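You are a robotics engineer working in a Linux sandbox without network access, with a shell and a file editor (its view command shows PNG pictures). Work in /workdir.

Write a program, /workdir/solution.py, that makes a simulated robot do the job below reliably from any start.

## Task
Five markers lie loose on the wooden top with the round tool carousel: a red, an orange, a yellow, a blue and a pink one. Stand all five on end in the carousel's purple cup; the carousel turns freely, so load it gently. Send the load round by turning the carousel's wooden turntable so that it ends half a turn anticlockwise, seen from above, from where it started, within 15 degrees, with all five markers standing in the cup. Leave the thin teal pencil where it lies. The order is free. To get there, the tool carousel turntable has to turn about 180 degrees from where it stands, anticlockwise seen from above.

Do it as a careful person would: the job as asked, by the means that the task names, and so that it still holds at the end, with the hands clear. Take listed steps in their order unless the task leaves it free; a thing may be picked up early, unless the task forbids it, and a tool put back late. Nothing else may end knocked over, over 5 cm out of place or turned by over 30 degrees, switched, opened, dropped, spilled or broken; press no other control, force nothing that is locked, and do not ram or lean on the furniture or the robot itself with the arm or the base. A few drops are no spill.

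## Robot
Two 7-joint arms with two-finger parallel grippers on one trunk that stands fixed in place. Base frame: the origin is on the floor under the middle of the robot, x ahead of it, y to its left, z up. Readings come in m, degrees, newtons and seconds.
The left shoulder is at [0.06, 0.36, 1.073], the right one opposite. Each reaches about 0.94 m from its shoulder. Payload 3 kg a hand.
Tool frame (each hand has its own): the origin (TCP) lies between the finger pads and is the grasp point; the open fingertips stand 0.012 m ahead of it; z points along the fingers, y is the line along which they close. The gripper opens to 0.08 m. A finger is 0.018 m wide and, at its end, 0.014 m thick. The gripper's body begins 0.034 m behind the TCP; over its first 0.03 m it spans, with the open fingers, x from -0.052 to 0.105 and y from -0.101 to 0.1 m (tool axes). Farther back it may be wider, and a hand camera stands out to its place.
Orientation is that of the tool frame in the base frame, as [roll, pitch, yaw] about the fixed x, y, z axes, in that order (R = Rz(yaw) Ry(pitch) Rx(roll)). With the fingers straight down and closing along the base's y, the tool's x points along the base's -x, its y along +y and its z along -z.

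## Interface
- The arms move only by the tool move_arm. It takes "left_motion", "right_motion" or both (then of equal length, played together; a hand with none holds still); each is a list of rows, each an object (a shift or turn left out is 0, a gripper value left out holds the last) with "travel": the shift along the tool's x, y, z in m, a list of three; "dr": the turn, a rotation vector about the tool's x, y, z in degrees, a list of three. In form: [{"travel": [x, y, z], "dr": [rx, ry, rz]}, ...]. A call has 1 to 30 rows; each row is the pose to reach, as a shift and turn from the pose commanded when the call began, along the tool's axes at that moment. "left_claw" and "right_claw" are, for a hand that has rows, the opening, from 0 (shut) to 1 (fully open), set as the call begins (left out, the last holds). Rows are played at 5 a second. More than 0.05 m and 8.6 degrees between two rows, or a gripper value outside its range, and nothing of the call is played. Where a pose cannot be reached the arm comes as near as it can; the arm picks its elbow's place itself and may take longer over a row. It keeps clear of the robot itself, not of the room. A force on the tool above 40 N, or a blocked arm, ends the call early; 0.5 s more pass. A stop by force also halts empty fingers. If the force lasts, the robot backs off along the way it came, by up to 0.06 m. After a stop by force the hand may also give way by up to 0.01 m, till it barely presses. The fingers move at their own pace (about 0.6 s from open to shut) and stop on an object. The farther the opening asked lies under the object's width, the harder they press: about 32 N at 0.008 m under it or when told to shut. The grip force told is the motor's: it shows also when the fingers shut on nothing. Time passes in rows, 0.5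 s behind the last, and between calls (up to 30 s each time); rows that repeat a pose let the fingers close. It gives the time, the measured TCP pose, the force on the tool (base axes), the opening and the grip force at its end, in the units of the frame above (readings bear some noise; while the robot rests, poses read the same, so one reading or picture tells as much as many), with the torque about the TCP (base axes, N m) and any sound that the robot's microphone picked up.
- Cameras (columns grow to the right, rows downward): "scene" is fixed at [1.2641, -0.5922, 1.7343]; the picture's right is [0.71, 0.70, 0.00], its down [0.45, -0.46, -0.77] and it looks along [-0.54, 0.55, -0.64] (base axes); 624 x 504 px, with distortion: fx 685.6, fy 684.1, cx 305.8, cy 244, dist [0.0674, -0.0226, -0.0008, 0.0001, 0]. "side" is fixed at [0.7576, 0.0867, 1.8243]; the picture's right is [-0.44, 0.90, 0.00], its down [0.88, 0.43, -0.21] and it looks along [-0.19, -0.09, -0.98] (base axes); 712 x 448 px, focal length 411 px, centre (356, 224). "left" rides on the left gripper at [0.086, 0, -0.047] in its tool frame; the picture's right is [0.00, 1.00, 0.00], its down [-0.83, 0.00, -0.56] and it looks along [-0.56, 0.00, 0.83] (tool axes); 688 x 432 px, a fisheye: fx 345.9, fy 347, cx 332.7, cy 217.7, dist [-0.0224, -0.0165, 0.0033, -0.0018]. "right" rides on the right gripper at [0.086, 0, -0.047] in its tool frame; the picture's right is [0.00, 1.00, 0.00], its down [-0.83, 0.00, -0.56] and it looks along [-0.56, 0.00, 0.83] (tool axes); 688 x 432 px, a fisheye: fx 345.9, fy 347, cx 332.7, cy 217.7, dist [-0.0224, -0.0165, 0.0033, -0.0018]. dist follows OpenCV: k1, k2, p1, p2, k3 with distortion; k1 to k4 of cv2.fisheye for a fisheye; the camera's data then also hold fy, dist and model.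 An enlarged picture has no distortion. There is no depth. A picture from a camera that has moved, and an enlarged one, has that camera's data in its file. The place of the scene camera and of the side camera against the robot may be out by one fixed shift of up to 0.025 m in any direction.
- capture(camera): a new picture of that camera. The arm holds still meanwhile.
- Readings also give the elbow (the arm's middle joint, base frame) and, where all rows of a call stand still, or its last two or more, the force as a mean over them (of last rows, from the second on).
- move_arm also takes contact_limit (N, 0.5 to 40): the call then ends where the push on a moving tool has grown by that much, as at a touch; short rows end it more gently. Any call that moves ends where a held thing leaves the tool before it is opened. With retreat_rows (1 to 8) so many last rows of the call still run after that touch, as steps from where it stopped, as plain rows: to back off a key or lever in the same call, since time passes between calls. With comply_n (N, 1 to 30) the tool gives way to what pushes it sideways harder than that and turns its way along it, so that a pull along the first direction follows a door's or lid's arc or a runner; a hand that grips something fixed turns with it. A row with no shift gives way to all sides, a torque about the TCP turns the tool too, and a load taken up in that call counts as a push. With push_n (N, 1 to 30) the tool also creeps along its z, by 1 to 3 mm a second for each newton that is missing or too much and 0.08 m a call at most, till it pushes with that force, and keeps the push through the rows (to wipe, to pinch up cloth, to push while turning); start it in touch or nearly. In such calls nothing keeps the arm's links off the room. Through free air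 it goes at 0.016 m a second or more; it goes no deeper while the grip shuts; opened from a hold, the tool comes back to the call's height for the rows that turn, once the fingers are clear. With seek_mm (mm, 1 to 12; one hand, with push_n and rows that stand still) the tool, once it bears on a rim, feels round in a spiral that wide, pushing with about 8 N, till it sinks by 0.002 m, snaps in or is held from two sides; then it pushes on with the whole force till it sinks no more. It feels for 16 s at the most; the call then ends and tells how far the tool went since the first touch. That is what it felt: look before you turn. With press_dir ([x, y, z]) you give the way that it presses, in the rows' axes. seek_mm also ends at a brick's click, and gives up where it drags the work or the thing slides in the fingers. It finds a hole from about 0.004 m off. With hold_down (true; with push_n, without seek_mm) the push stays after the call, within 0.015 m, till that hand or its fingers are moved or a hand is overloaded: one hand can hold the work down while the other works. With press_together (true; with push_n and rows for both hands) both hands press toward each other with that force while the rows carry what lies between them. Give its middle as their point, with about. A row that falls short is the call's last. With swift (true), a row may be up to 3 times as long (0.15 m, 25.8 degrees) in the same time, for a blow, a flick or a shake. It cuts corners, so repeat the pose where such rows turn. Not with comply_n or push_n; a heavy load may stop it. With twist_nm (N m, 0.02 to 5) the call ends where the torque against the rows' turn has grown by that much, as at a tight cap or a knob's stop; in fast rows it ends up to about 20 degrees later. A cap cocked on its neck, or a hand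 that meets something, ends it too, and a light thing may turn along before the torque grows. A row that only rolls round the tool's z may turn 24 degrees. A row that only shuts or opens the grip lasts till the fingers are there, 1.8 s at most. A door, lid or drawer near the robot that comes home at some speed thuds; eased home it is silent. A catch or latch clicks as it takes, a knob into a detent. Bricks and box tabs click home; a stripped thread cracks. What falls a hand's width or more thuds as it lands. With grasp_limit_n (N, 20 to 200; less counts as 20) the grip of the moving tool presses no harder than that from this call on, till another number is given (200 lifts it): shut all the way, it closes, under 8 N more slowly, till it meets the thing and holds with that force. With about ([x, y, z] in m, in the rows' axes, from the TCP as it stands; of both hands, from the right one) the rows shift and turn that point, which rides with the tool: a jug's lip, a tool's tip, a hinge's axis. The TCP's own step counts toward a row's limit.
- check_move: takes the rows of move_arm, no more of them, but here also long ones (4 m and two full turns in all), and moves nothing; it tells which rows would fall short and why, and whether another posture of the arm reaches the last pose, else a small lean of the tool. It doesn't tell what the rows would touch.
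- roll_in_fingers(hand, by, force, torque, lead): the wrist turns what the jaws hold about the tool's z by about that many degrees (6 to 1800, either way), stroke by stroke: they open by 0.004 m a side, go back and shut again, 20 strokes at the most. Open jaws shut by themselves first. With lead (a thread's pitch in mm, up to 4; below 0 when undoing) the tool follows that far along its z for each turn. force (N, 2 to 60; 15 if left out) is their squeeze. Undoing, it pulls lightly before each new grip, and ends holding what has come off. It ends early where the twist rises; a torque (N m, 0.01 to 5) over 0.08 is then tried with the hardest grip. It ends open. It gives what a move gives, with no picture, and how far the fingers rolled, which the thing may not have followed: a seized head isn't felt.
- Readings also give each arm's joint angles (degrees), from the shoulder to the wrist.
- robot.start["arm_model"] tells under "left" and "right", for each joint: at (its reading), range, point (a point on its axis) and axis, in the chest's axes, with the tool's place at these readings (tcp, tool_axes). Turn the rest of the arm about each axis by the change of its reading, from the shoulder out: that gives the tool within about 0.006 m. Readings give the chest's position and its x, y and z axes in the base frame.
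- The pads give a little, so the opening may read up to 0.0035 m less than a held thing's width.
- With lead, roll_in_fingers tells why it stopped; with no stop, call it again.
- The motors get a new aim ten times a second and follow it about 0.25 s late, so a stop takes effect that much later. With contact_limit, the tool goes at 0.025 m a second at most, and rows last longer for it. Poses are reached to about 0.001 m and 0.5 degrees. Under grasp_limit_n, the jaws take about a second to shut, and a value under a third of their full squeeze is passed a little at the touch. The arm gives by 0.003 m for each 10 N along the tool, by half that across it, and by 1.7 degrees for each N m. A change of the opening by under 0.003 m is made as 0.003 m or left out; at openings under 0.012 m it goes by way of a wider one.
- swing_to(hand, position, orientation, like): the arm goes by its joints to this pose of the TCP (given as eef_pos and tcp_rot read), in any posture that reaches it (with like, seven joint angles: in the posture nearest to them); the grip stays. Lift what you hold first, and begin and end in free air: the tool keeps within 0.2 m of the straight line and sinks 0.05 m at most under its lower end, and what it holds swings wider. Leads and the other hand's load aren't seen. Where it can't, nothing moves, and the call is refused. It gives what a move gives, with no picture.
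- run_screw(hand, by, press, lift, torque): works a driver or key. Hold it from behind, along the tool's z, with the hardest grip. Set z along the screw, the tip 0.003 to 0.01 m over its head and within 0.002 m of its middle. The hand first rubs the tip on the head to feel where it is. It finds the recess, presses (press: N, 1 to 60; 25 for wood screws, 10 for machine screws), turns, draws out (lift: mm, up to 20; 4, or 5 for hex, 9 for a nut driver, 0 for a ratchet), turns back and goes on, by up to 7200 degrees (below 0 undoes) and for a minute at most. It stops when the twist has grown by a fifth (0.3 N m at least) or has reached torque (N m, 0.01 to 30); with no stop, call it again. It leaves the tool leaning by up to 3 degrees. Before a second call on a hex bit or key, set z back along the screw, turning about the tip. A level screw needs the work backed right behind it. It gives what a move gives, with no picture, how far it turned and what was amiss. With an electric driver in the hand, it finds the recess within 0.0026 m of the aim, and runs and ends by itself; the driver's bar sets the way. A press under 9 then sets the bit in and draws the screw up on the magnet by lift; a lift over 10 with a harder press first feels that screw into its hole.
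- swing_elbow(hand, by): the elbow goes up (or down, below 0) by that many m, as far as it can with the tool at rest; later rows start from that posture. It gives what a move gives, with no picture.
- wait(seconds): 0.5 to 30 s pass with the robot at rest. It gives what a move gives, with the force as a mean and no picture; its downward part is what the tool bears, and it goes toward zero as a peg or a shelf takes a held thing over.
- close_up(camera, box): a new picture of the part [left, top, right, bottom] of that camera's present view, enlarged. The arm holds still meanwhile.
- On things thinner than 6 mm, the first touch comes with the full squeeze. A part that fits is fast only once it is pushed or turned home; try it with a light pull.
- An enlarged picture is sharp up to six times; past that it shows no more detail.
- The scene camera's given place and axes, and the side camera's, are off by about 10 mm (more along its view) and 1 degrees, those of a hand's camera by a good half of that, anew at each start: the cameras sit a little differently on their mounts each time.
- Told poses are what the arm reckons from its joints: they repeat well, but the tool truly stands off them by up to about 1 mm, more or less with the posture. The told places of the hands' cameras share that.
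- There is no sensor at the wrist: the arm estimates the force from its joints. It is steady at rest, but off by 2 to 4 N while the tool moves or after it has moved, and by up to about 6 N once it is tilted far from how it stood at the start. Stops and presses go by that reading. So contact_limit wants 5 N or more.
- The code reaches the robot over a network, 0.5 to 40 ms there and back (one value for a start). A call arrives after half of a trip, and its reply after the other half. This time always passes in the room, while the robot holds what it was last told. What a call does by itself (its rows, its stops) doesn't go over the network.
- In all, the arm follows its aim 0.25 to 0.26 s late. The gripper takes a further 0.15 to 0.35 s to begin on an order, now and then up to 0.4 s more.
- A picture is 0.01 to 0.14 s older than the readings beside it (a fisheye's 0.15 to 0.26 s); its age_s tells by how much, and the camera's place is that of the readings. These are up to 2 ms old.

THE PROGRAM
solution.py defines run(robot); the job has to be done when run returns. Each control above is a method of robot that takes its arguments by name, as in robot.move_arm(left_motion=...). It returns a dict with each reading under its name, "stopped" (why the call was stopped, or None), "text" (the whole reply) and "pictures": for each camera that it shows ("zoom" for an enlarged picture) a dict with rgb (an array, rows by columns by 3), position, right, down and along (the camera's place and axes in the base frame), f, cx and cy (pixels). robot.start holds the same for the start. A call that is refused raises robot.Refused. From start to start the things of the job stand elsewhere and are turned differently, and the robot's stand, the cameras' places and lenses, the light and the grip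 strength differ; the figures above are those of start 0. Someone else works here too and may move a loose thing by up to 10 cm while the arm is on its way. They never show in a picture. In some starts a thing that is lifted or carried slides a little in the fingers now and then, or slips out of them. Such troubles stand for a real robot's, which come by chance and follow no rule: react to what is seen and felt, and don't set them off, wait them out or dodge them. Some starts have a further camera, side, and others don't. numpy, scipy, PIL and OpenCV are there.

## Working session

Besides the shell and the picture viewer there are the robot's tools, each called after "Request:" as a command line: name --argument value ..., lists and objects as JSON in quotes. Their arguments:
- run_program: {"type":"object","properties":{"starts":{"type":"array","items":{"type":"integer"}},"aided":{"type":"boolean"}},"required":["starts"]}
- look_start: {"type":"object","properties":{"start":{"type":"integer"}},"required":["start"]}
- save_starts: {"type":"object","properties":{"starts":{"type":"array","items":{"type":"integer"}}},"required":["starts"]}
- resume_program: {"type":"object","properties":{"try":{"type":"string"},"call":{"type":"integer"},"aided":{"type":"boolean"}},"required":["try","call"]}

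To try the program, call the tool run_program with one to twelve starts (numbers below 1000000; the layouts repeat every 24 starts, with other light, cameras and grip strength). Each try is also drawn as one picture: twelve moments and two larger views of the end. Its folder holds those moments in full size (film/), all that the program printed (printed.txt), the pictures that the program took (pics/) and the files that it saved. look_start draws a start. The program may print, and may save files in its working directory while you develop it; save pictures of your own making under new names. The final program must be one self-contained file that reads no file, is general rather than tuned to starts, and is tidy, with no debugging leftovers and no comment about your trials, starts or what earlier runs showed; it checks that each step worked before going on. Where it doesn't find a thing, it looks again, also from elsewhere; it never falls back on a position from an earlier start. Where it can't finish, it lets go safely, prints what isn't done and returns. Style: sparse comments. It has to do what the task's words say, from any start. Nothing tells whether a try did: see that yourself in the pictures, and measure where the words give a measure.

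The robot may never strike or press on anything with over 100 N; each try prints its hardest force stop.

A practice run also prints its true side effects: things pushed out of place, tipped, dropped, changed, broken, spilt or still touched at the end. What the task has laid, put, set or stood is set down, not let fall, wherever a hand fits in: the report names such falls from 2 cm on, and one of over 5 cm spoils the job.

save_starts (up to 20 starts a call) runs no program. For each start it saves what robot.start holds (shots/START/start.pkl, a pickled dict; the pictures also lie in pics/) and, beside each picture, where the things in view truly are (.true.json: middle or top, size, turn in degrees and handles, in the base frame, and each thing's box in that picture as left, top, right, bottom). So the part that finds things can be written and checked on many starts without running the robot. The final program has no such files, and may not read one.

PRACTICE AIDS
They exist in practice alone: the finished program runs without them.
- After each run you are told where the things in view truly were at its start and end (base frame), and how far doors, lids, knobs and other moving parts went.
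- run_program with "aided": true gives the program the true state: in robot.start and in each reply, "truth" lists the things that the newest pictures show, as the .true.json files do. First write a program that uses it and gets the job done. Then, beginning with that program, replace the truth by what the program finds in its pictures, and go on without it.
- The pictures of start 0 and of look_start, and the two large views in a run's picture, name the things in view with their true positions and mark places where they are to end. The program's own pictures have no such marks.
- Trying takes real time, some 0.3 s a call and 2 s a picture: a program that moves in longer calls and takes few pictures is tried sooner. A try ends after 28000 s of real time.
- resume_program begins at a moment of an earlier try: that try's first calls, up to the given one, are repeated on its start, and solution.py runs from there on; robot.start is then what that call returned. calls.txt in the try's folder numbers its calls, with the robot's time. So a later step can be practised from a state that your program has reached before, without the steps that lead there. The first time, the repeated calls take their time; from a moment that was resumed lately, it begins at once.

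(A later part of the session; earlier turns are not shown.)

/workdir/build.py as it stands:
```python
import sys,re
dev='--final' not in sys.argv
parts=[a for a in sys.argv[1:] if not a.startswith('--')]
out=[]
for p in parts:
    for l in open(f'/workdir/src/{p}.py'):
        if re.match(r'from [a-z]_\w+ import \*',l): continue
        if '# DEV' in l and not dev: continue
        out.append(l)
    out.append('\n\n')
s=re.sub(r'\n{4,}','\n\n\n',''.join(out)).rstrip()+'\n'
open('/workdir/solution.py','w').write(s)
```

```bash
cd /workdir; cat mk.sh; wc -l src/*; cat src/a_base.py src/b_view.py
```

```text
#!/bin/sh
cd /workdir && python3 build.py a_base b_view b_find c_plan d_hands e_job "$@" && python3 -c "import ast;ast.parse(open('solution.py').read())" && wc -l solution.py
  265 src/a_base.py
  263 src/b_find.py
  107 src/b_view.py
  394 src/c_plan.py
  104 src/d_hands.py
  390 src/e_job.py
   53 src/x_aided.py
   49 src/x_looks.py
 1625 total
"""Stand five markers in the carousel's purple cup, then turn the carousel half a turn."""
import itertools
import time
from collections import namedtuple

import cv2
import numpy as np
from scipy import ndimage
from scipy.spatial.transform import Rotation

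UP = np.array([0.0, 0.0, 1.0])
COLOURS = ("red", "orange", "yellow", "blue", "pink")

# Sizes in m; heights are above the wooden top.
LENGTH, RADIUS, LYING = 0.138, 0.0063, 0.0055
PENCIL_LENGTH, PENCIL_RADIUS = 0.14, 0.0038
CUP_ORBIT, CUP_OUTER, CUP_INNER, CUP_TAPER = 0.068, 0.0356, 0.0328, 0.0016
DISC_TOP, CUP_FLOOR, CUP_RIM = 0.026, 0.030, 0.1108
DISC_RADIUS, PEG_ORBIT, PEG_TOP = 0.118, 0.105, 0.072
KNOB_RADIUS, KNOB_FOOT, KNOB_TOP = 0.0143, 0.198, 0.224
CUPS = ("purple", "clay", "teal", "mustard")  # anticlockwise
FINGER_TIP, FINGER_HALF = 0.0115, 0.009

Rod = namedtuple("Rod", "centre axis")


def unit(v):
    return v / (np.linalg.norm(v, axis=-1, keepdims=True) + 1e-12)


def size(v):
    return np.linalg.norm(v, axis=-1)


def heading(angle):
    angle = np.asarray(angle, float)
    return np.stack([np.cos(angle), np.sin(angle), np.zeros_like(angle)], -1)


def wrap(angle):
    return (angle + np.pi) % (2 * np.pi) - np.pi


def turn(vector):
    return Rotation.from_rotvec(vector).as_matrix()


def turn_between(a, b):
    """Rotation vector, in base axes, that takes the frames a to the frames b."""
    return Rotation.from_matrix(b @ np.swapaxes(a, -1, -2)).as_rotvec()


def apply(matrix, vector):
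    return (matrix @ vector[..., None])[..., 0]


def grid(*axes):
    return [a.ravel() for a in np.meshgrid(*axes, indexing="ij")]


def beads(a, b, radius, step):
    """Spheres (x, y, z, r) along the line from a to b."""
    points = np.linspace(a, b, int(size(np.subtract(b, a)) / step) + 2)
    return np.c_[points, np.full(len(points), radius)]


def ring(centre, orbit, radius, count):
    points = centre + orbit * heading(np.arange(count) * 2 * np.pi / count)
    return np.c_[points, np.full(count, radius)]


def ends(rod, inset=0.0):
    half = rod.axis * (LENGTH / 2 - inset)
    return rod.centre - half, rod.centre + half


def moved(rod, rot, pos):
    return Rod(pos + rot @ rod.centre, rot @ rod.axis)


def like(rod, other):
    """The same rod, pointing the way of the other."""
    return Rod(rod.centre, rod.axis * (1 if rod.axis @ other.axis >= 0 else -1))


def apart(rod, other):
    """How far the ends of two rods are from each other."""
    return size(np.subtract(ends(like(rod, other)), ends(other))).max()


def rod_distance(points, rod):
    offset = points - rod.centre
    along = np.clip(offset @ rod.axis, -LENGTH / 2, LENGTH / 2)
    return size(offset - along[..., None] * rod.axis)


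class Carousel(namedtuple("Carousel", "base angle")):
    """base: the axis at the height of the wooden top; angle: bearing of the purple cup."""

    def cup(self, index=0):
        return self.base + CUP_ORBIT * heading(self.angle + index * np.pi / 2)

    def peg(self):
        return self.base + PEG_ORBIT * heading(self.angle + 0.75 * np.pi)

    def hides(self, points, eye):
        """Whether a cup, the post, its knob or the peg stands between each point and the eye."""
        walls = [(self.cup(i), CUP_OUTER, DISC_TOP, CUP_RIM) for i in range(4)]
        walls += [(self.base, 0.009, DISC_TOP, KNOB_FOOT), (self.base, KNOB_RADIUS + 0.001, KNOB_FOOT, KNOB_TOP),
                  (self.peg(), 0.008, DISC_TOP, PEG_TOP)]
        x, y, z = np.moveaxis(points - self.base, -1, 0)
        dx, dy, dz = np.moveaxis(eye - points, -1, 0)
        run = dx * dx + dy * dy + 1e-12
        hidden = np.zeros(x.shape, bool)
        for centre, radius, low, high in walls:
            u, v = x - (centre - self.base)[0], y - (centre - self.base)[1]
            nearest = -(u * dx + v * dy) / run
            square = nearest ** 2 - (u * u + v * v - radius ** 2) / run
            for t in nearest + np.multiply.outer([-1, 1], np.sqrt(np.abs(square))):
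                hidden |= (square > 0) & (t > 0) & (np.abs(z + t * dz - (low + high) / 2) < (high - low) / 2)
        return hidden

    def spheres(self):
        parts = [ring(self.base + UP * 0.016, DISC_RADIUS - 0.01, 0.011, 44),
                 beads(self.peg() + UP * DISC_TOP, self.peg() + UP * (PEG_TOP - 0.005), 0.008, 0.012),
                 beads(self.base + UP * CUP_RIM, self.base + UP * KNOB_FOOT, 0.009, 0.012),
                 [[*(self.base + UP * (KNOB_TOP - 0.013)), 0.018]]]
        for index in range(4):
            cup = self.cup(index)
            parts.append(ring(cup + UP * (CUP_RIM - 0.002), CUP_OUTER - 0.0015, 0.003, 20))
            parts.append(beads(cup + UP * 0.035, cup + UP * (CUP_RIM - 0.034), CUP_OUTER + 0.001, 0.02))
        return np.vstack(parts)


class Press(namedtuple("Press", "base angle")):
    """The eyelet press; base lies under its ram and angle is the bearing of its column."""

    def place(self, local):
        return self.base + np.asarray(local) @ turn(UP * self.angle).T

    def spheres(self):
        bars = [((-0.035, y, 0.004), (0.11, y, 0.004), 0.026) for y in (-0.035, 0, 0.035)]
        bars += [((0.08, 0, 0.02), (0.08, 0, 0.175), 0.04), ((-0.005, 0, 0.16), (0.08, 0, 0.16), 0.045),
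                 ((0, 0, 0.02), (0, 0, 0.25), 0.025), ((0.02, -0.036, 0.16), (0.052, -0.036, 0.39), 0.027)]
        return np.vstack([beads(*self.place([a, b]), radius, 0.025) for a, b, radius in bars])


class Arm:
    """Kinematics of one arm, for many postures at once."""

    def __init__(self, name, start):
        model = start["arm_model"][name]
        chest, origin = np.array(start["chest axes"]), np.array(start["chest position"])
        self.name = name
        self.zero = np.radians(model["at"])
        self.low, self.high = np.radians(model["range"]).T
        self.points = origin + np.array(model["point"]) @ chest
        self.axes = unit(np.array(model["axis"]) @ chest)
        self.tcp = origin + np.array(model["tcp"]) @ chest
        self.tool = Rotation.from_matrix((np.array(model["tool_axes"]) @ chest).T).as_matrix()
        self.skews = np.cross(np.eye(3), self.axes[:, None])
        self.shoulder = self.points[0]
        self.mirror = np.sign(self.axes[0, 2])
        self.forearm = np.sign((self.points[3] - self.points[4]) @ self.axes[4])

    def forward(self, q):
        rot, shift = np.tile(np.eye(3), (len(q), 1, 1)), np.zeros((len(q), 3))
        points, axes = np.empty((2, len(q), 7, 3))
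        for i, skew in enumerate(self.skews):
            axes[:, i], points[:, i] = rot @ self.axes[i], rot @ self.points[i] + shift
            angle = (q[:, i] - self.zero[i])[:, None, None]
            rot = rot @ (np.eye(3) + np.sin(angle) * skew + (1 - np.cos(angle)) * (skew @ skew))
            shift = points[:, i] - rot @ self.points[i]
        return rot @ self.tool, rot @ self.tcp + shift, points, axes

    def strain(self, q):
        """How awkward a posture is, and the gradient of that."""
        half = (self.high - self.low) / 2
        u = (q - (self.high + self.low) / 2) / half
        weight = np.array([0.03, 0.03, 0.25, 0.0, 0.05, 0.0, 0.0])
        return (u ** 8 + weight * q ** 2).sum(1), 8 * u ** 7 / half + 2 * weight * q

    def solve(self, rot, pos, q, steps=8, relax=0.0, swing=0.0):
        """Postures near q that reach the poses, and whether they do so well inside the joint ranges."""
        low, high = self.low + 0.06, self.high - 0.06
        low[3] = np.radians(35)  # the arm is stretched a little below this
        for step in range(steps + 1):
            now, tcp, points, axes = self.forward(q)
            error = np.c_[pos - tcp, 0.3 * turn_between(now, rot)]
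            if step == steps:
                return q, size(error) < 5e-4
            jac = np.concatenate([np.cross(axes, tcp[:, None] - points), 0.3 * axes], 2)
            drift = (step < steps - 4) * (swing * np.eye(7)[2] - relax * self.strain(q)[1].clip(-0.5, 0.5))
            jac_t = np.swapaxes(jac, 1, 2)
            damping = (1e-5 + 0.03 * size(error) ** 2)[:, None, None] * np.eye(6)
            move = drift + apply(jac, np.linalg.solve(jac_t @ jac + damping,
                                                      (error - apply(jac_t, drift))[..., None])[..., 0])
            move /= np.maximum(1, np.abs(move).max(1, keepdims=True) / 0.5)
            q = np.clip(q + move, low, high)

    def reach(self, rot, pos):
        """The easiest posture for each pose, and its strain (infinite where there is none)."""
        seeds = np.tile(np.radians([0.0, 15, 0, 90, 0, 75, 0]), (3, len(pos), 1))
        ahead = pos - self.shoulder
        seeds[:, :, 0] = np.arctan2(ahead[:, 1], ahead[:, 0]) * self.mirror
        seeds[:, :, 6] = (self.low[6] + self.high[6]) / 2 + np.radians([[-110], [0], [110]])
        q, good = self.solve(np.tile(rot, (3, 1, 1)), np.tile(pos, (3, 1)), seeds.reshape(-1, 7), 22, 0.6)
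        cost = np.where(good, self.strain(q)[0], np.inf).reshape(3, -1)
        best = cost.argmin(0), np.arange(len(pos))
        return q.reshape(3, -1, 7)[best], cost[best]

    def spheres(self, q):
        """One sphere round the hand, then spheres round the links; the forearm bows out along the wrist's axis."""
        rot, tcp, points, axes = self.forward(q)
        elbow, wrist, back = points[:, 3], points[:, 4], -rot[:, :, 2]
        parts = [(tcp + 0.07 * back, 0.125), ((self.shoulder + elbow) / 2, 0.09), (elbow, 0.11)]
        parts += [(tcp + d * back, r) for d, r in ((0.16, 0.049), (0.2, 0.055), (0.245, 0.052))]
        parts += [(wrist + d * self.forearm * axes[:, 4] + side * self.mirror * axes[:, 5], r) for d, side, r in (
            (0, -0.005, 0.056), (0, 0.04, 0.054), (0, 0.08, 0.055), (0.06, 0.085, 0.044), (0.12, 0.07, 0.044),
            (0.18, 0.035, 0.055), (0.24, 0, 0.06), (0.31, 0, 0.064))]
        return np.stack([np.c_[p, np.full(len(q), r)] for p, r in parts], 1)


def hand_boxes(opening):
    """Corners (low, high) of boxes round the fingers, body and camera, in the tool frame."""
    w = opening / 2
    fingers = [[[-FINGER_HALF, w, -0.008], [FINGER_HALF, w + 0.014, FINGER_TIP]],
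               [[-0.0105, w, -0.02], [0.0105, w + 0.021, -0.008]],
               [[-0.0105, w, -0.036], [0.0105, w + 0.027, -0.02]]]
    body = np.array([[[-0.021, -0.102, -0.075], [0.021, 0.102, -0.034]],
                     [[-0.032, -0.104, -0.112], [0.032, 0.104, -0.075]],
                     [[-0.045, -0.104, -0.16], [0.045, 0.104, -0.112]],
                     [[-0.052, -0.017, -0.084], [-0.028, 0.017, -0.046]],
                     [[0.03, -0.007, -0.098], [0.08, 0.007, -0.066]],
                     [[0.074, -0.014, -0.085], [0.098, 0.014, -0.05]],
                     [[0.09, -0.014, -0.08], [0.108, 0.014, -0.06]]])
    mirrored = np.sort(np.array(fingers) * [1, -1, 1], axis=1)
    return np.concatenate([fingers, mirrored, body + [[-0.003], [0.003]]]).astype(np.float32)


def hand_gap(rot, pos, opening, spheres):
    """Distance of the hand from the spheres, pose by pose (exact up to 5 cm)."""
    gap = np.full(len(pos), 0.05)
    middle = pos - 0.07 * rot[:, :, 2]
    pose, sphere = np.nonzero(size(spheres[None, :, :3] - middle[:, None]) < 0.185 + spheres[:, 3])
    local = np.einsum("nji,nj->in", rot[pose], spheres[sphere, :3] - pos[pose]).astype(np.float32)
    nearest = np.full(len(pose), np.inf, np.float32)
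    for low, high in hand_boxes(opening)[..., None]:
        out = np.maximum(np.maximum(low - local, local - high), 0)
        nearest = np.minimum(nearest, (out * out).sum(0))
    np.minimum.at(gap, pose, np.sqrt(nearest) - spheres[sphere, 3])
    return gap


def hand_floor(rot, pos, opening):
    """Height of the hand's lowest point."""
    boxes = hand_boxes(opening)
    middle, half = boxes.mean(1), (boxes[:, 1] - boxes[:, 0]) / 2
    return pos[:, 2] + (rot[:, 2] @ middle.T - np.abs(rot[:, 2]) @ half.T).min(1)


def sphere_gap(a, b):
    """Least distance of each set of spheres in a (n, m, 4) from the spheres b."""
    square = (a[..., :3] ** 2).sum(-1)[..., None] + (b[:, :3] ** 2).sum(-1) - 2 * a[..., :3] @ b[:, :3].T
    return (np.sqrt(np.maximum(square, 0)) - a[..., 3:] - b[:, 3]).min((1, 2))
from a_base import *  # DEV


# Typical chroma of each material, lit and shaded, once the wooden top is balanced to WOOD.
WOOD = np.array([205.0, 160.0, 115.0])
CHROMA = {
    "red": [(0.72, 0.0), (0.58, -0.02)],
    "orange": [(0.63, 0.26), (0.72, 0.23)],
    "yellow": [(0.47, 0.53), (0.37, 0.46), (0.55, 0.53)],
    "blue": [(-0.39, -0.38), (-0.28, -0.26), (-0.40, -0.50)],
    "pink": [(0.36, -0.15), (0.26, -0.22), (0.44, -0.12)],
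    "pencil": [(-0.53, 0.0), (-0.42, 0.04)],
    "purple": [(-0.15, -0.28), (0.0, -0.17), (-0.19, -0.42)],
    "clay": [(0.51, 0.10), (0.65, 0.11)],
    "teal": [(-0.23, 0.03), (-0.06, 0.09)],
    "mustard": [(0.40, 0.34), (0.50, 0.41)],
    "green": [(-0.16, 0.31), (-0.28, 0.22), (-0.03, 0.31)],
    "wood": [(0.32, 0.19), (0.43, 0.24), (0.51, 0.28)],
    "grey": [(0.04, 0.0), (0.18, 0.07), (-0.03, -0.04), (0.3, 0.06)],
}


def chroma(rgb):
    r, g, b = np.moveaxis(rgb + np.float32(5), -1, 0)
    return np.stack([r - (g + b) / 2, 0.866 * (g - b)], -1) / np.maximum(np.maximum(r, g), b)[..., None]


def colour_tables():
    """For each material, its likelihood over a 201 x 201 grid of chroma values."""
    cells = np.stack(grid(*[np.linspace(-1, 1, 201)] * 2), -1)
    near = {name: np.exp(-np.min([size(cells - c) for c in centres], 0) ** 2 / 0.006)
            for name, centres in CHROMA.items()}
    total = sum(near.values()) + 1e-4
    tables = {name: (value / total).astype(np.float32) for name, value in near.items()}
    tables["backdrop"] = sum(tables[name] for name in (*CUPS, "wood"))
    return tables


TABLES = colour_tables()


def lookup(image, pixels):
    flat = pixels.reshape(-1, 2).astype(np.float32)
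    padded = np.resize(flat, (len(flat) // 1024 + 1, 1024, 2))
    values = cv2.remap(image, padded, None, cv2.INTER_LINEAR).reshape(padded.size // 2, -1)
    return values[:len(flat)].reshape(pixels.shape[:-1] + image.shape[2:])


class Camera:
    """What is learnt about one camera: its colour balance and the error of its mount."""

    def __init__(self, name, picture):
        self.name, self.on_hand = name, name in ("left", "right")
        self.error = np.zeros(6)
        self.doubt = np.array([0.004] * 3 + [0.008] * 3 if self.on_hand else [0.02] * 3 + [0.015] * 3)
        pixels = picture["rgb"][::3, ::3].reshape(-1, 3).astype(np.float32)
        wood = pixels[size(chroma(pixels) - chroma(WOOD)) < 0.13]
        self.gain = np.ones(3)
        if len(wood) > 500:
            gain = WOOD / np.median(wood[wood.sum(1) >= np.median(wood.sum(1))], 0)
            self.gain = gain / gain.mean()


class View:
    """One picture, with the geometry of its camera."""

    def __init__(self, camera, picture):
        self.camera, self.picture, self.maps = camera, picture, {}
        self.rgb = cv2.GaussianBlur(picture["rgb"] * camera.gain.astype(np.float32), (0, 0), 0.7)
        cell = np.rint(chroma(self.rgb) * 100 + 100).astype(np.int32)
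        self.cells = cell[..., 0] * 201 + cell[..., 1]
        self.axes = np.stack([picture[key] for key in ("right", "down", "along")], 1)

    @property
    def eye(self):
        return self.picture["position"] + self.axes @ self.camera.error[:3]

    def project(self, points, error=None):
        error = self.camera.error if error is None else error
        picture, axes = self.picture, self.axes @ turn(error[3:])
        x, y, z = np.moveaxis((points - (picture["position"] + self.axes @ error[:3])) @ axes, -1, 0)
        k = picture.get("dist", np.zeros(5))
        if picture.get("model") == "fisheye":
            r = np.sqrt(x * x + y * y) + 1e-9
            t = np.arctan2(r, z)
            t2 = t * t
            scale = t * (1 + t2 * (k[0] + t2 * (k[1] + t2 * (k[2] + t2 * k[3])))) / r
            x, y, seen = x * scale, y * scale, t < 1.02
        else:
            x, y, seen = x / np.maximum(z, 1e-3), y / np.maximum(z, 1e-3), z > 0.01
            r2 = x * x + y * y
            scale, seen = 1 + r2 * (k[0] + r2 * (k[1] + r2 * k[4])), seen & (r2 < 2)
            x, y = (x * scale + 2 * k[2] * x * y + k[3] * (r2 + 2 * x * x),
                    y * scale + 2 * k[3] * x * y + k[2] * (r2 + 2 * y * y))
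        pixels = np.stack([picture["cx"] + picture["f"] * x, picture["cy"] + picture.get("fy", picture["f"]) * y], -1)
        return np.where(seen[..., None], pixels, -1e4)

    def inside(self, pixels, margin=0):
        height, width = self.cells.shape
        u, v = pixels[..., 0], pixels[..., 1]
        return (u >= margin) & (v >= margin) & (u <= width - 1 - margin) & (v <= height - 1 - margin)

    def sample(self, material, pixels):
        """Likelihood of the material at the pixels; zero outside the picture."""
        if material not in self.maps:
            self.maps[material] = TABLES[material][self.cells]
        return lookup(self.maps[material], pixels)
```

```bash
cd /workdir; cat src/b_find.py
```

```text
from b_view import *  # DEV


def support(views, material, points):
    """Mean likelihood of the material at the points, over the views that hold them."""
    total = count = 0.0
    for view in views:
        pixels = view.project(points)
        total, count = total + view.sample(material, pixels), count + view.inside(pixels)
    return total / (count + 0.5)


def spot_carousel(views):
    """Rough place of the carousel, where the four cup colours stand in their order, and how sure that is."""
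    step = 0.0135
    axes = np.arange(0.15, 1.2, step), np.arange(-0.65, 0.65, step), np.arange(0.6, 1.05, 0.02)
    points = np.stack(grid(*axes), -1)
    shape = [len(a) for a in axes]
    votes = [np.log(0.03 + ndimage.uniform_filter(support(views, cup, points + UP * 0.08).reshape(shape), (5, 5, 1)))
             for cup in CUPS]
    best = (-np.inf, None)
    for angle in np.radians(range(0, 360, 12)):
        shifts = np.rint(-CUP_ORBIT * heading(angle + np.arange(4) * np.pi / 2) / step).astype(int)
        score = sum(np.roll(vote, shift, (0, 1, 2)) for vote, shift in zip(votes, shifts)) / 4
        if score.max() > best[0]:
            best = score.max(), Carousel(points[score.argmax()], angle)
    return best[1], np.exp(best[0])


def climb(score, start, spread, rounds=10, count=120):
    """Maximises score over parameter vectors by drawing round the best ones so far."""
    rng = np.random.default_rng(1)
    elite = np.atleast_2d(start)
    draws = rng.normal(size=(count, elite.shape[1])) * spread
    for _ in range(rounds):
        pool = np.vstack([elite, elite[rng.integers(len(elite), size=count)] + draws])
        values = score(pool)
        order = np.argsort(-values)[:count // 8]
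        elite, spread = pool[order], spread * 0.62
        draws = (0.45 * rng.normal(size=(count, len(elite))) @ (elite - elite.mean(0)) / np.sqrt(len(elite))
                 + rng.normal(size=draws.shape) * spread * 0.5)
    return elite[0], values[order[0]]


def find_press(views, level):
    """The green eyelet press, or None."""
    body = np.vstack([np.stack(grid([-0.025, 0.02, 0.06, 0.105], [-0.04, 0.04], [0.01]), -1),
                      np.stack(grid([0.065, 0.095], [-0.015, 0.015], [0.04, 0.08, 0.12, 0.17]), -1),
                      np.stack(grid([0.0, 0.03], [-0.015, 0.015], [0.14, 0.17]), -1)])

    def score(p):
        points = np.c_[p[:, :2], np.full(len(p), level)][:, None] + body @ turn(UP * -p[:, 2:])
        return support(views, "green", points).mean(1)

    guesses = np.stack(grid(np.arange(0.2, 1.2, 0.03), np.arange(-0.7, 0.7, 0.03), np.radians(range(0, 360, 30))), -1)
    best, value = climb(score, guesses[np.argsort(-score(guesses))[:30]], np.array([0.015, 0.015, 0.25]))
    print("press", value)  # DEV
    return Press(np.array([*best[:2], level]), best[2]) if value > 0.15 else None


def cup_outline(view, carousel, index):
    """Unhidden points on the outline of one cup, with their pixels and outward normals in the picture."""
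    cup, eye = carousel.cup(index), view.eye
    toward = (eye - cup)[:2]
    bearing, half = np.arctan2(toward[1], toward[0]), np.arccos(min(1, CUP_OUTER / size(toward)))
    angle = np.linspace(-np.pi, np.pi, 44, endpoint=False)
    height = np.where(np.abs(angle) < half, DISC_TOP, CUP_RIM)
    along = heading(bearing + angle + np.pi / 2)
    if half > 0.6:
        side, rise = grid([-half, half], np.linspace(DISC_TOP + 0.008, CUP_RIM - 0.008, 8))
        angle, height, along = np.r_[angle, side], np.r_[height, rise], np.vstack([along, np.tile(UP, (16, 1))])
    radius = np.interp(height, [DISC_TOP, CUP_RIM], [CUP_OUTER - CUP_TAPER, CUP_OUTER])
    points = cup + radius[:, None] * heading(bearing + angle) + UP * height[:, None]
    out = unit(np.cross(along, points - eye))
    out *= np.sign((out * (points - cup - UP * 0.068)).sum(1, keepdims=True))
    pixels = view.project(points)
    normals = unit(view.project(points + 1e-3 * along) - pixels)[:, ::-1] * [1, -1]
    normals *= np.sign((normals * (view.project(points + 1e-3 * out) - pixels)).sum(1, keepdims=True))
    keep = view.inside(pixels, 8) & ~carousel.hides(points + 0.003 * out, eye)
    return points[keep], pixels[keep], normals[keep]


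def outline_match(view, outlines, shifts, depth):
    """How well the cups' colours end at their outlines, for each shift of those in the picture."""
    total = 0.0
    for cup, (_, pixels, normals) in zip(CUPS, outlines):
        moved = pixels + shifts[:, None]
        for step in (depth * normals, 2.5 * depth * normals):
            total = total + (view.sample(cup, moved - step) - view.sample(cup, moved + step)).sum(1)
    return total / 2


def cup_edges(view, carousel, doubt):
    """Points of the cups' outlines, where they truly show in the picture, and the normals there."""
    outlines = [cup_outline(view, carousel, index) for index in range(4)]
    scale = view.picture["f"] / size(view.eye - carousel.base - UP * CUP_RIM)
    shifts = np.stack(grid(*[np.linspace(-1, 1, 21) * doubt * scale] * 2), -1)
    match = outline_match(view, outlines, shifts, max(1.5, doubt * scale / 10))
    shift = shifts[match.argmax()]
    count = int(2 + 0.12 * doubt * scale)
    steps = np.arange(-count - 3, count + 4)
    found = []
    for cup, (points, pixels, normals) in zip(CUPS, outlines):
        line = (pixels + shift)[:, None] + steps[:, None] * normals[:, None]
        colour, rgb = view.sample(cup, line), lookup(view.rgb, line)
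        contrast = size(np.sqrt(rgb[:, 2:]) - np.sqrt(rgb[:, :-2]))
        fall = colour[:, :-6] - colour[:, 6:]
        row, peak = np.arange(len(line)), (contrast[:, 2:-2] * fall).argmax(1)
        before, at, after = (contrast[row, peak + k] for k in (1, 2, 3))
        fine = np.clip((after - before) / np.maximum(2 * (2 * at - before - after), 1e-6), -1, 1)
        edge = line[row, peak + 3] + fine[:, None] * normals
        found.append(np.c_[points, edge, normals][fall[row, peak] > 0.3])
    found = np.vstack(found) if match.max() > 15 else np.zeros((0, 7))
    return found[:, :3], found[:, 3:5], found[:, 5:]


def adjust(views, carousel, doubts, only_angle=False):
    """Fits the carousel's pose and the mounts of the cameras together to the cups' outlines."""
    cameras = list(dict.fromkeys(view.camera for view in views))
    prior = np.concatenate([[0.1, 0.1, 0.1, 1.0]] + [camera.doubt for camera in cameras]) ** -2.0
    free = np.s_[3:4] if only_angle else np.s_[:]
    for doubt in doubts:
        edges = [cup_edges(view, carousel, doubt) for view in views]
        local = [(points - carousel.base) @ turn(UP * carousel.angle) for points, _, _ in edges]
        state = np.concatenate([carousel.base, [carousel.angle]] + [camera.error for camera in cameras])
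        for tolerance in (30, 10, 4, 2, 1.2, 1.2):
            normal, pull = np.diag(prior), prior * np.r_[np.zeros(4), state[4:]]
            for view, points, (_, pixels, normals) in zip(views, local, edges):
                own = np.r_[0:4, 4 + 6 * cameras.index(view.camera) + np.arange(6)]
                miss = np.array([((view.project(p[:3] + points @ turn(UP * p[3]).T, p[4:]) - pixels) * normals).sum(1)
                                 for p in state[own] + 1e-5 * np.eye(11, 10, -1)])
                slope = (miss[1:] - miss[0]) / 1e-5
                weighted = slope / (1 + (miss[0] / tolerance) ** 2) ** 2 / 2.0 ** 2
                normal[np.ix_(own, own)] += weighted @ slope.T
                pull[own] += weighted @ miss[0]
                view.dev = (len(miss[0]), np.median(np.abs(miss[0])) if len(miss[0]) else 0, np.median(miss[0]) if len(miss[0]) else 0)  # DEV
            state[free] -= np.linalg.solve(normal[free, free], pull[free])
        carousel = Carousel(state[:3], state[3])
        for camera, error in zip(cameras, state[4:].reshape(-1, 6)):
            camera.error = error
    adjust.sd = np.sqrt(np.diag(np.linalg.inv(normal)))  # DEV
    return carousel


def follow_turn(views, carousel):
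    """The carousel at the angle that the views show, or None where they don't show it."""
    angles = carousel.angle + np.radians(np.arange(-180, 180, 3))
    walls = np.vstack([ring(UP * height, CUP_OUTER - 0.006, 0, 8)[:, :3] for height in (0.06, CUP_RIM)])
    match = sum(support(views, cup, carousel.base + walls + CUP_ORBIT * heading(angles + index * np.pi / 2)[:, None]).mean(1)
                for index, cup in enumerate(CUPS)) / 4
    if match.max() < 0.12:
        return None
    return adjust(views, Carousel(carousel.base, angles[match.argmax()]), [0.008, 0.003, 0.002], only_angle=True)


class Sighting:
    """Judges where a marker or the pencil lies by a set of views."""

    def __init__(self, views, colour, carousel):
        self.views, self.colour, self.carousel = views, colour, carousel
        self.length, self.radius = (PENCIL_LENGTH, PENCIL_RADIUS) if colour == "pencil" else (LENGTH, RADIUS - 0.0004)

    def evidence(self, view, rods, count):
        """For each rod: a score, and the shares of it that show its colour and that show what lies behind."""
        centre, axis, eye = rods.centre[:, None], rods.axis[:, None], view.eye
        sine = size(np.cross(axis, unit(centre + axis * [[-self.length / 2], [self.length / 2]] - eye))).clip(0.15, 1)
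        reach = self.length / 2 + 0.8 * self.radius * np.sqrt(1 - sine ** 2) / sine
        share, beyond = (np.arange(count) + 0.5) / count, np.array([0.4, 1.2, 2.2, 3.5, 5.0]) * self.length / count / 2
        along = np.c_[reach[:, 1:] * share - reach[:, :1] * (1 - share),
                      -reach[:, :1] - beyond / sine[:, :1], reach[:, 1:] + beyond / sine[:, 1:]]
        points = centre + along[..., None] * axis
        across = np.cross(axis, unit(points - eye))
        weight = ~self.carousel.hides(points, eye)
        step = self.radius * unit(across)
        on = view.project(points + np.resize([0.7, -0.25, 0.25, -0.7], count + 10)[:, None] * step)
        off = view.project((points + np.resize([-1.35, 1.35, -1.8, 1.35, -1.35, 1.8], count + 10)[:, None] * step))
        colour, behind = weight * view.sample(self.colour, on), weight * view.sample("backdrop", on)
        value = colour - 0.5 * behind - 0.8 * weight * view.sample(self.colour, off)
        value[:, count:] = -0.5 * colour[:, count:]
        return (value * size(across) ** 0.5).sum(1) / count, colour[:, :count].mean(1), behind[:, :count].mean(1)

    def score(self, rods, count=64):
        return sum(self.evidence(view, rods, count)[0] for view in self.views)

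    def shares(self, rod):
        """Per view, how much of the rod shows its colour and how much shows what lies behind it."""
        rods = Rod(rod.centre[None], rod.axis[None])
        return np.array([self.evidence(view, rods, 64)[1:] for view in self.views])[..., 0].T

    def fit(self, make, start, spread, penalty=lambda p: 0.0):
        best = climb(lambda p: self.score(make(p)) - penalty(p), start, np.array(spread))[0]
        return Rod(*(a[0] for a in make(best[None])))

    def lying(self, guesses, spread=0.006):
        """The best place flat on the wooden top near the guesses."""
        height = self.carousel.base[2] + self.radius - 0.0004
        centre, axis = np.atleast_2d(guesses.centre), np.atleast_2d(guesses.axis)
        return self.fit(lambda p: Rod(np.c_[p[:, :2], np.full(len(p), height)], heading(p[:, 2])),
                        np.c_[centre[:, :2], np.arctan2(axis[:, 1], axis[:, 0])], [spread, spread, 12 * spread])

    def standing(self, guesses=None):
        """The best place with the foot on the floor of the purple cup."""
        floor, depth = self.carousel.cup() + UP * (CUP_FLOOR + 0.001), CUP_RIM - CUP_FLOOR

        def make(p):
            axis = unit(np.c_[p[:, 2:] - p[:, :2], np.full(len(p), depth)])
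            return Rod(floor + np.c_[p[:, :2], np.zeros(len(p))] + axis * LENGTH / 2, axis)

        def through_wall(p):
            return 100 * np.maximum(0, size(p.reshape(-1, 2, 2)) - CUP_INNER + RADIUS - 0.001).sum(1)

        rng = np.random.default_rng(3)
        radius = (CUP_INNER - RADIUS) * rng.random((2000, 2, 1)) ** [[0.5], [0.15]]
        draws = (radius * heading(rng.uniform(0, 2 * np.pi, (2000, 2)))[..., :2]).reshape(-1, 4)
        return self.fit(make, draws[np.argsort(-self.score(make(draws), 24))[:8]], [0.003] * 4, through_wall)

    def held(self, rot, pos, held, spread):
        """The best place between the fingers, in the tool frame; the marker may have slid or tipped."""
        normal = np.cross([0, 1, 0], held.axis)
        grip = held.centre - (held.centre @ held.axis) * held.axis

        def make(p):
            axis = unit(held.axis * np.cos(p[:, 2:3]) + normal * np.sin(p[:, 2:3]) + p[:, 4:] * [0, 1, 0])
            centre = grip + normal * p[:, 1:2] + p[:, 3:4] * [0, 1, 0] + axis * (held.centre @ held.axis + p[:, :1])
            return Rod(pos + centre @ rot.T, axis @ rot.T)

        scale = np.array([0.02, 0.004, 0.3, 0.002, 0.02])
        draws = np.random.default_rng(4).normal(size=(800, 5)) * scale * spread * np.linspace(0, 1, 800)[:, None]
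        penalty = lambda p: 0.05 * size(p / scale)
        rod = self.fit(make, draws[np.argsort(penalty(draws) - self.score(make(draws), 24))[:8]],
                       [0.003, 0.001, 0.03, 0.001, 0.008], penalty)
        return rod

    def confirms(self, rod):
        colour, behind = self.shares(rod)
        return colour.max() > 0.2 and colour.sum() > 0.7 * behind.sum()

    def free(self, guesses, spread=0.005):
        """The best place in any attitude near the guesses."""
        return self.fit(lambda p: Rod(p[:, :3], unit(p[:, 3:])), np.hstack(guesses), [spread] * 3 + [12 * spread] * 3)

    def guesses(self, middle, reach, heights, step=0.004):
        """Rods through thin patches of the colour within reach of the middle, or None."""
        axes = [np.arange(-reach, reach, step)] * 2 + [heights]
        points = np.r_[middle[:2], self.carousel.base[2]] + np.stack(grid(*axes), -1)
        value = sum(view.sample(self.colour, view.project(points)) for view in self.views)
        some = np.nonzero(value > 0.3)[0]
        value[some] = sum(view.sample(self.colour, view.project(points[some]))
                          * ~self.carousel.hides(points[some], view.eye) for view in self.views)
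        value = value - 1.5 * ndimage.uniform_filter(value.reshape([len(a) for a in axes]), (9, 9, 1)).ravel()
        points = points[np.argsort(-value)[:min(500, (value > 0.2).sum())]]
        if len(points) < 8:
            return None
        rng = np.random.default_rng(2)
        a, b = points[rng.integers(len(points), size=(2, 12000))]
        keep = np.nonzero((size(b - a) > 0.02) & (size(b - a) < self.length))[0][:2500]
        a, b = a[keep], b[keep]
        slack = (self.length - size(b - a)) * rng.uniform(-0.5, 0.5, len(a))
        rods = Rod((a + b) / 2 + slack[:, None] * unit(b - a), unit(b - a))
        if not len(a):
            return None
        best = np.argsort(-self.score(rods, 16))[:6]
        return Rod(rods.centre[best], rods.axis[best])
```

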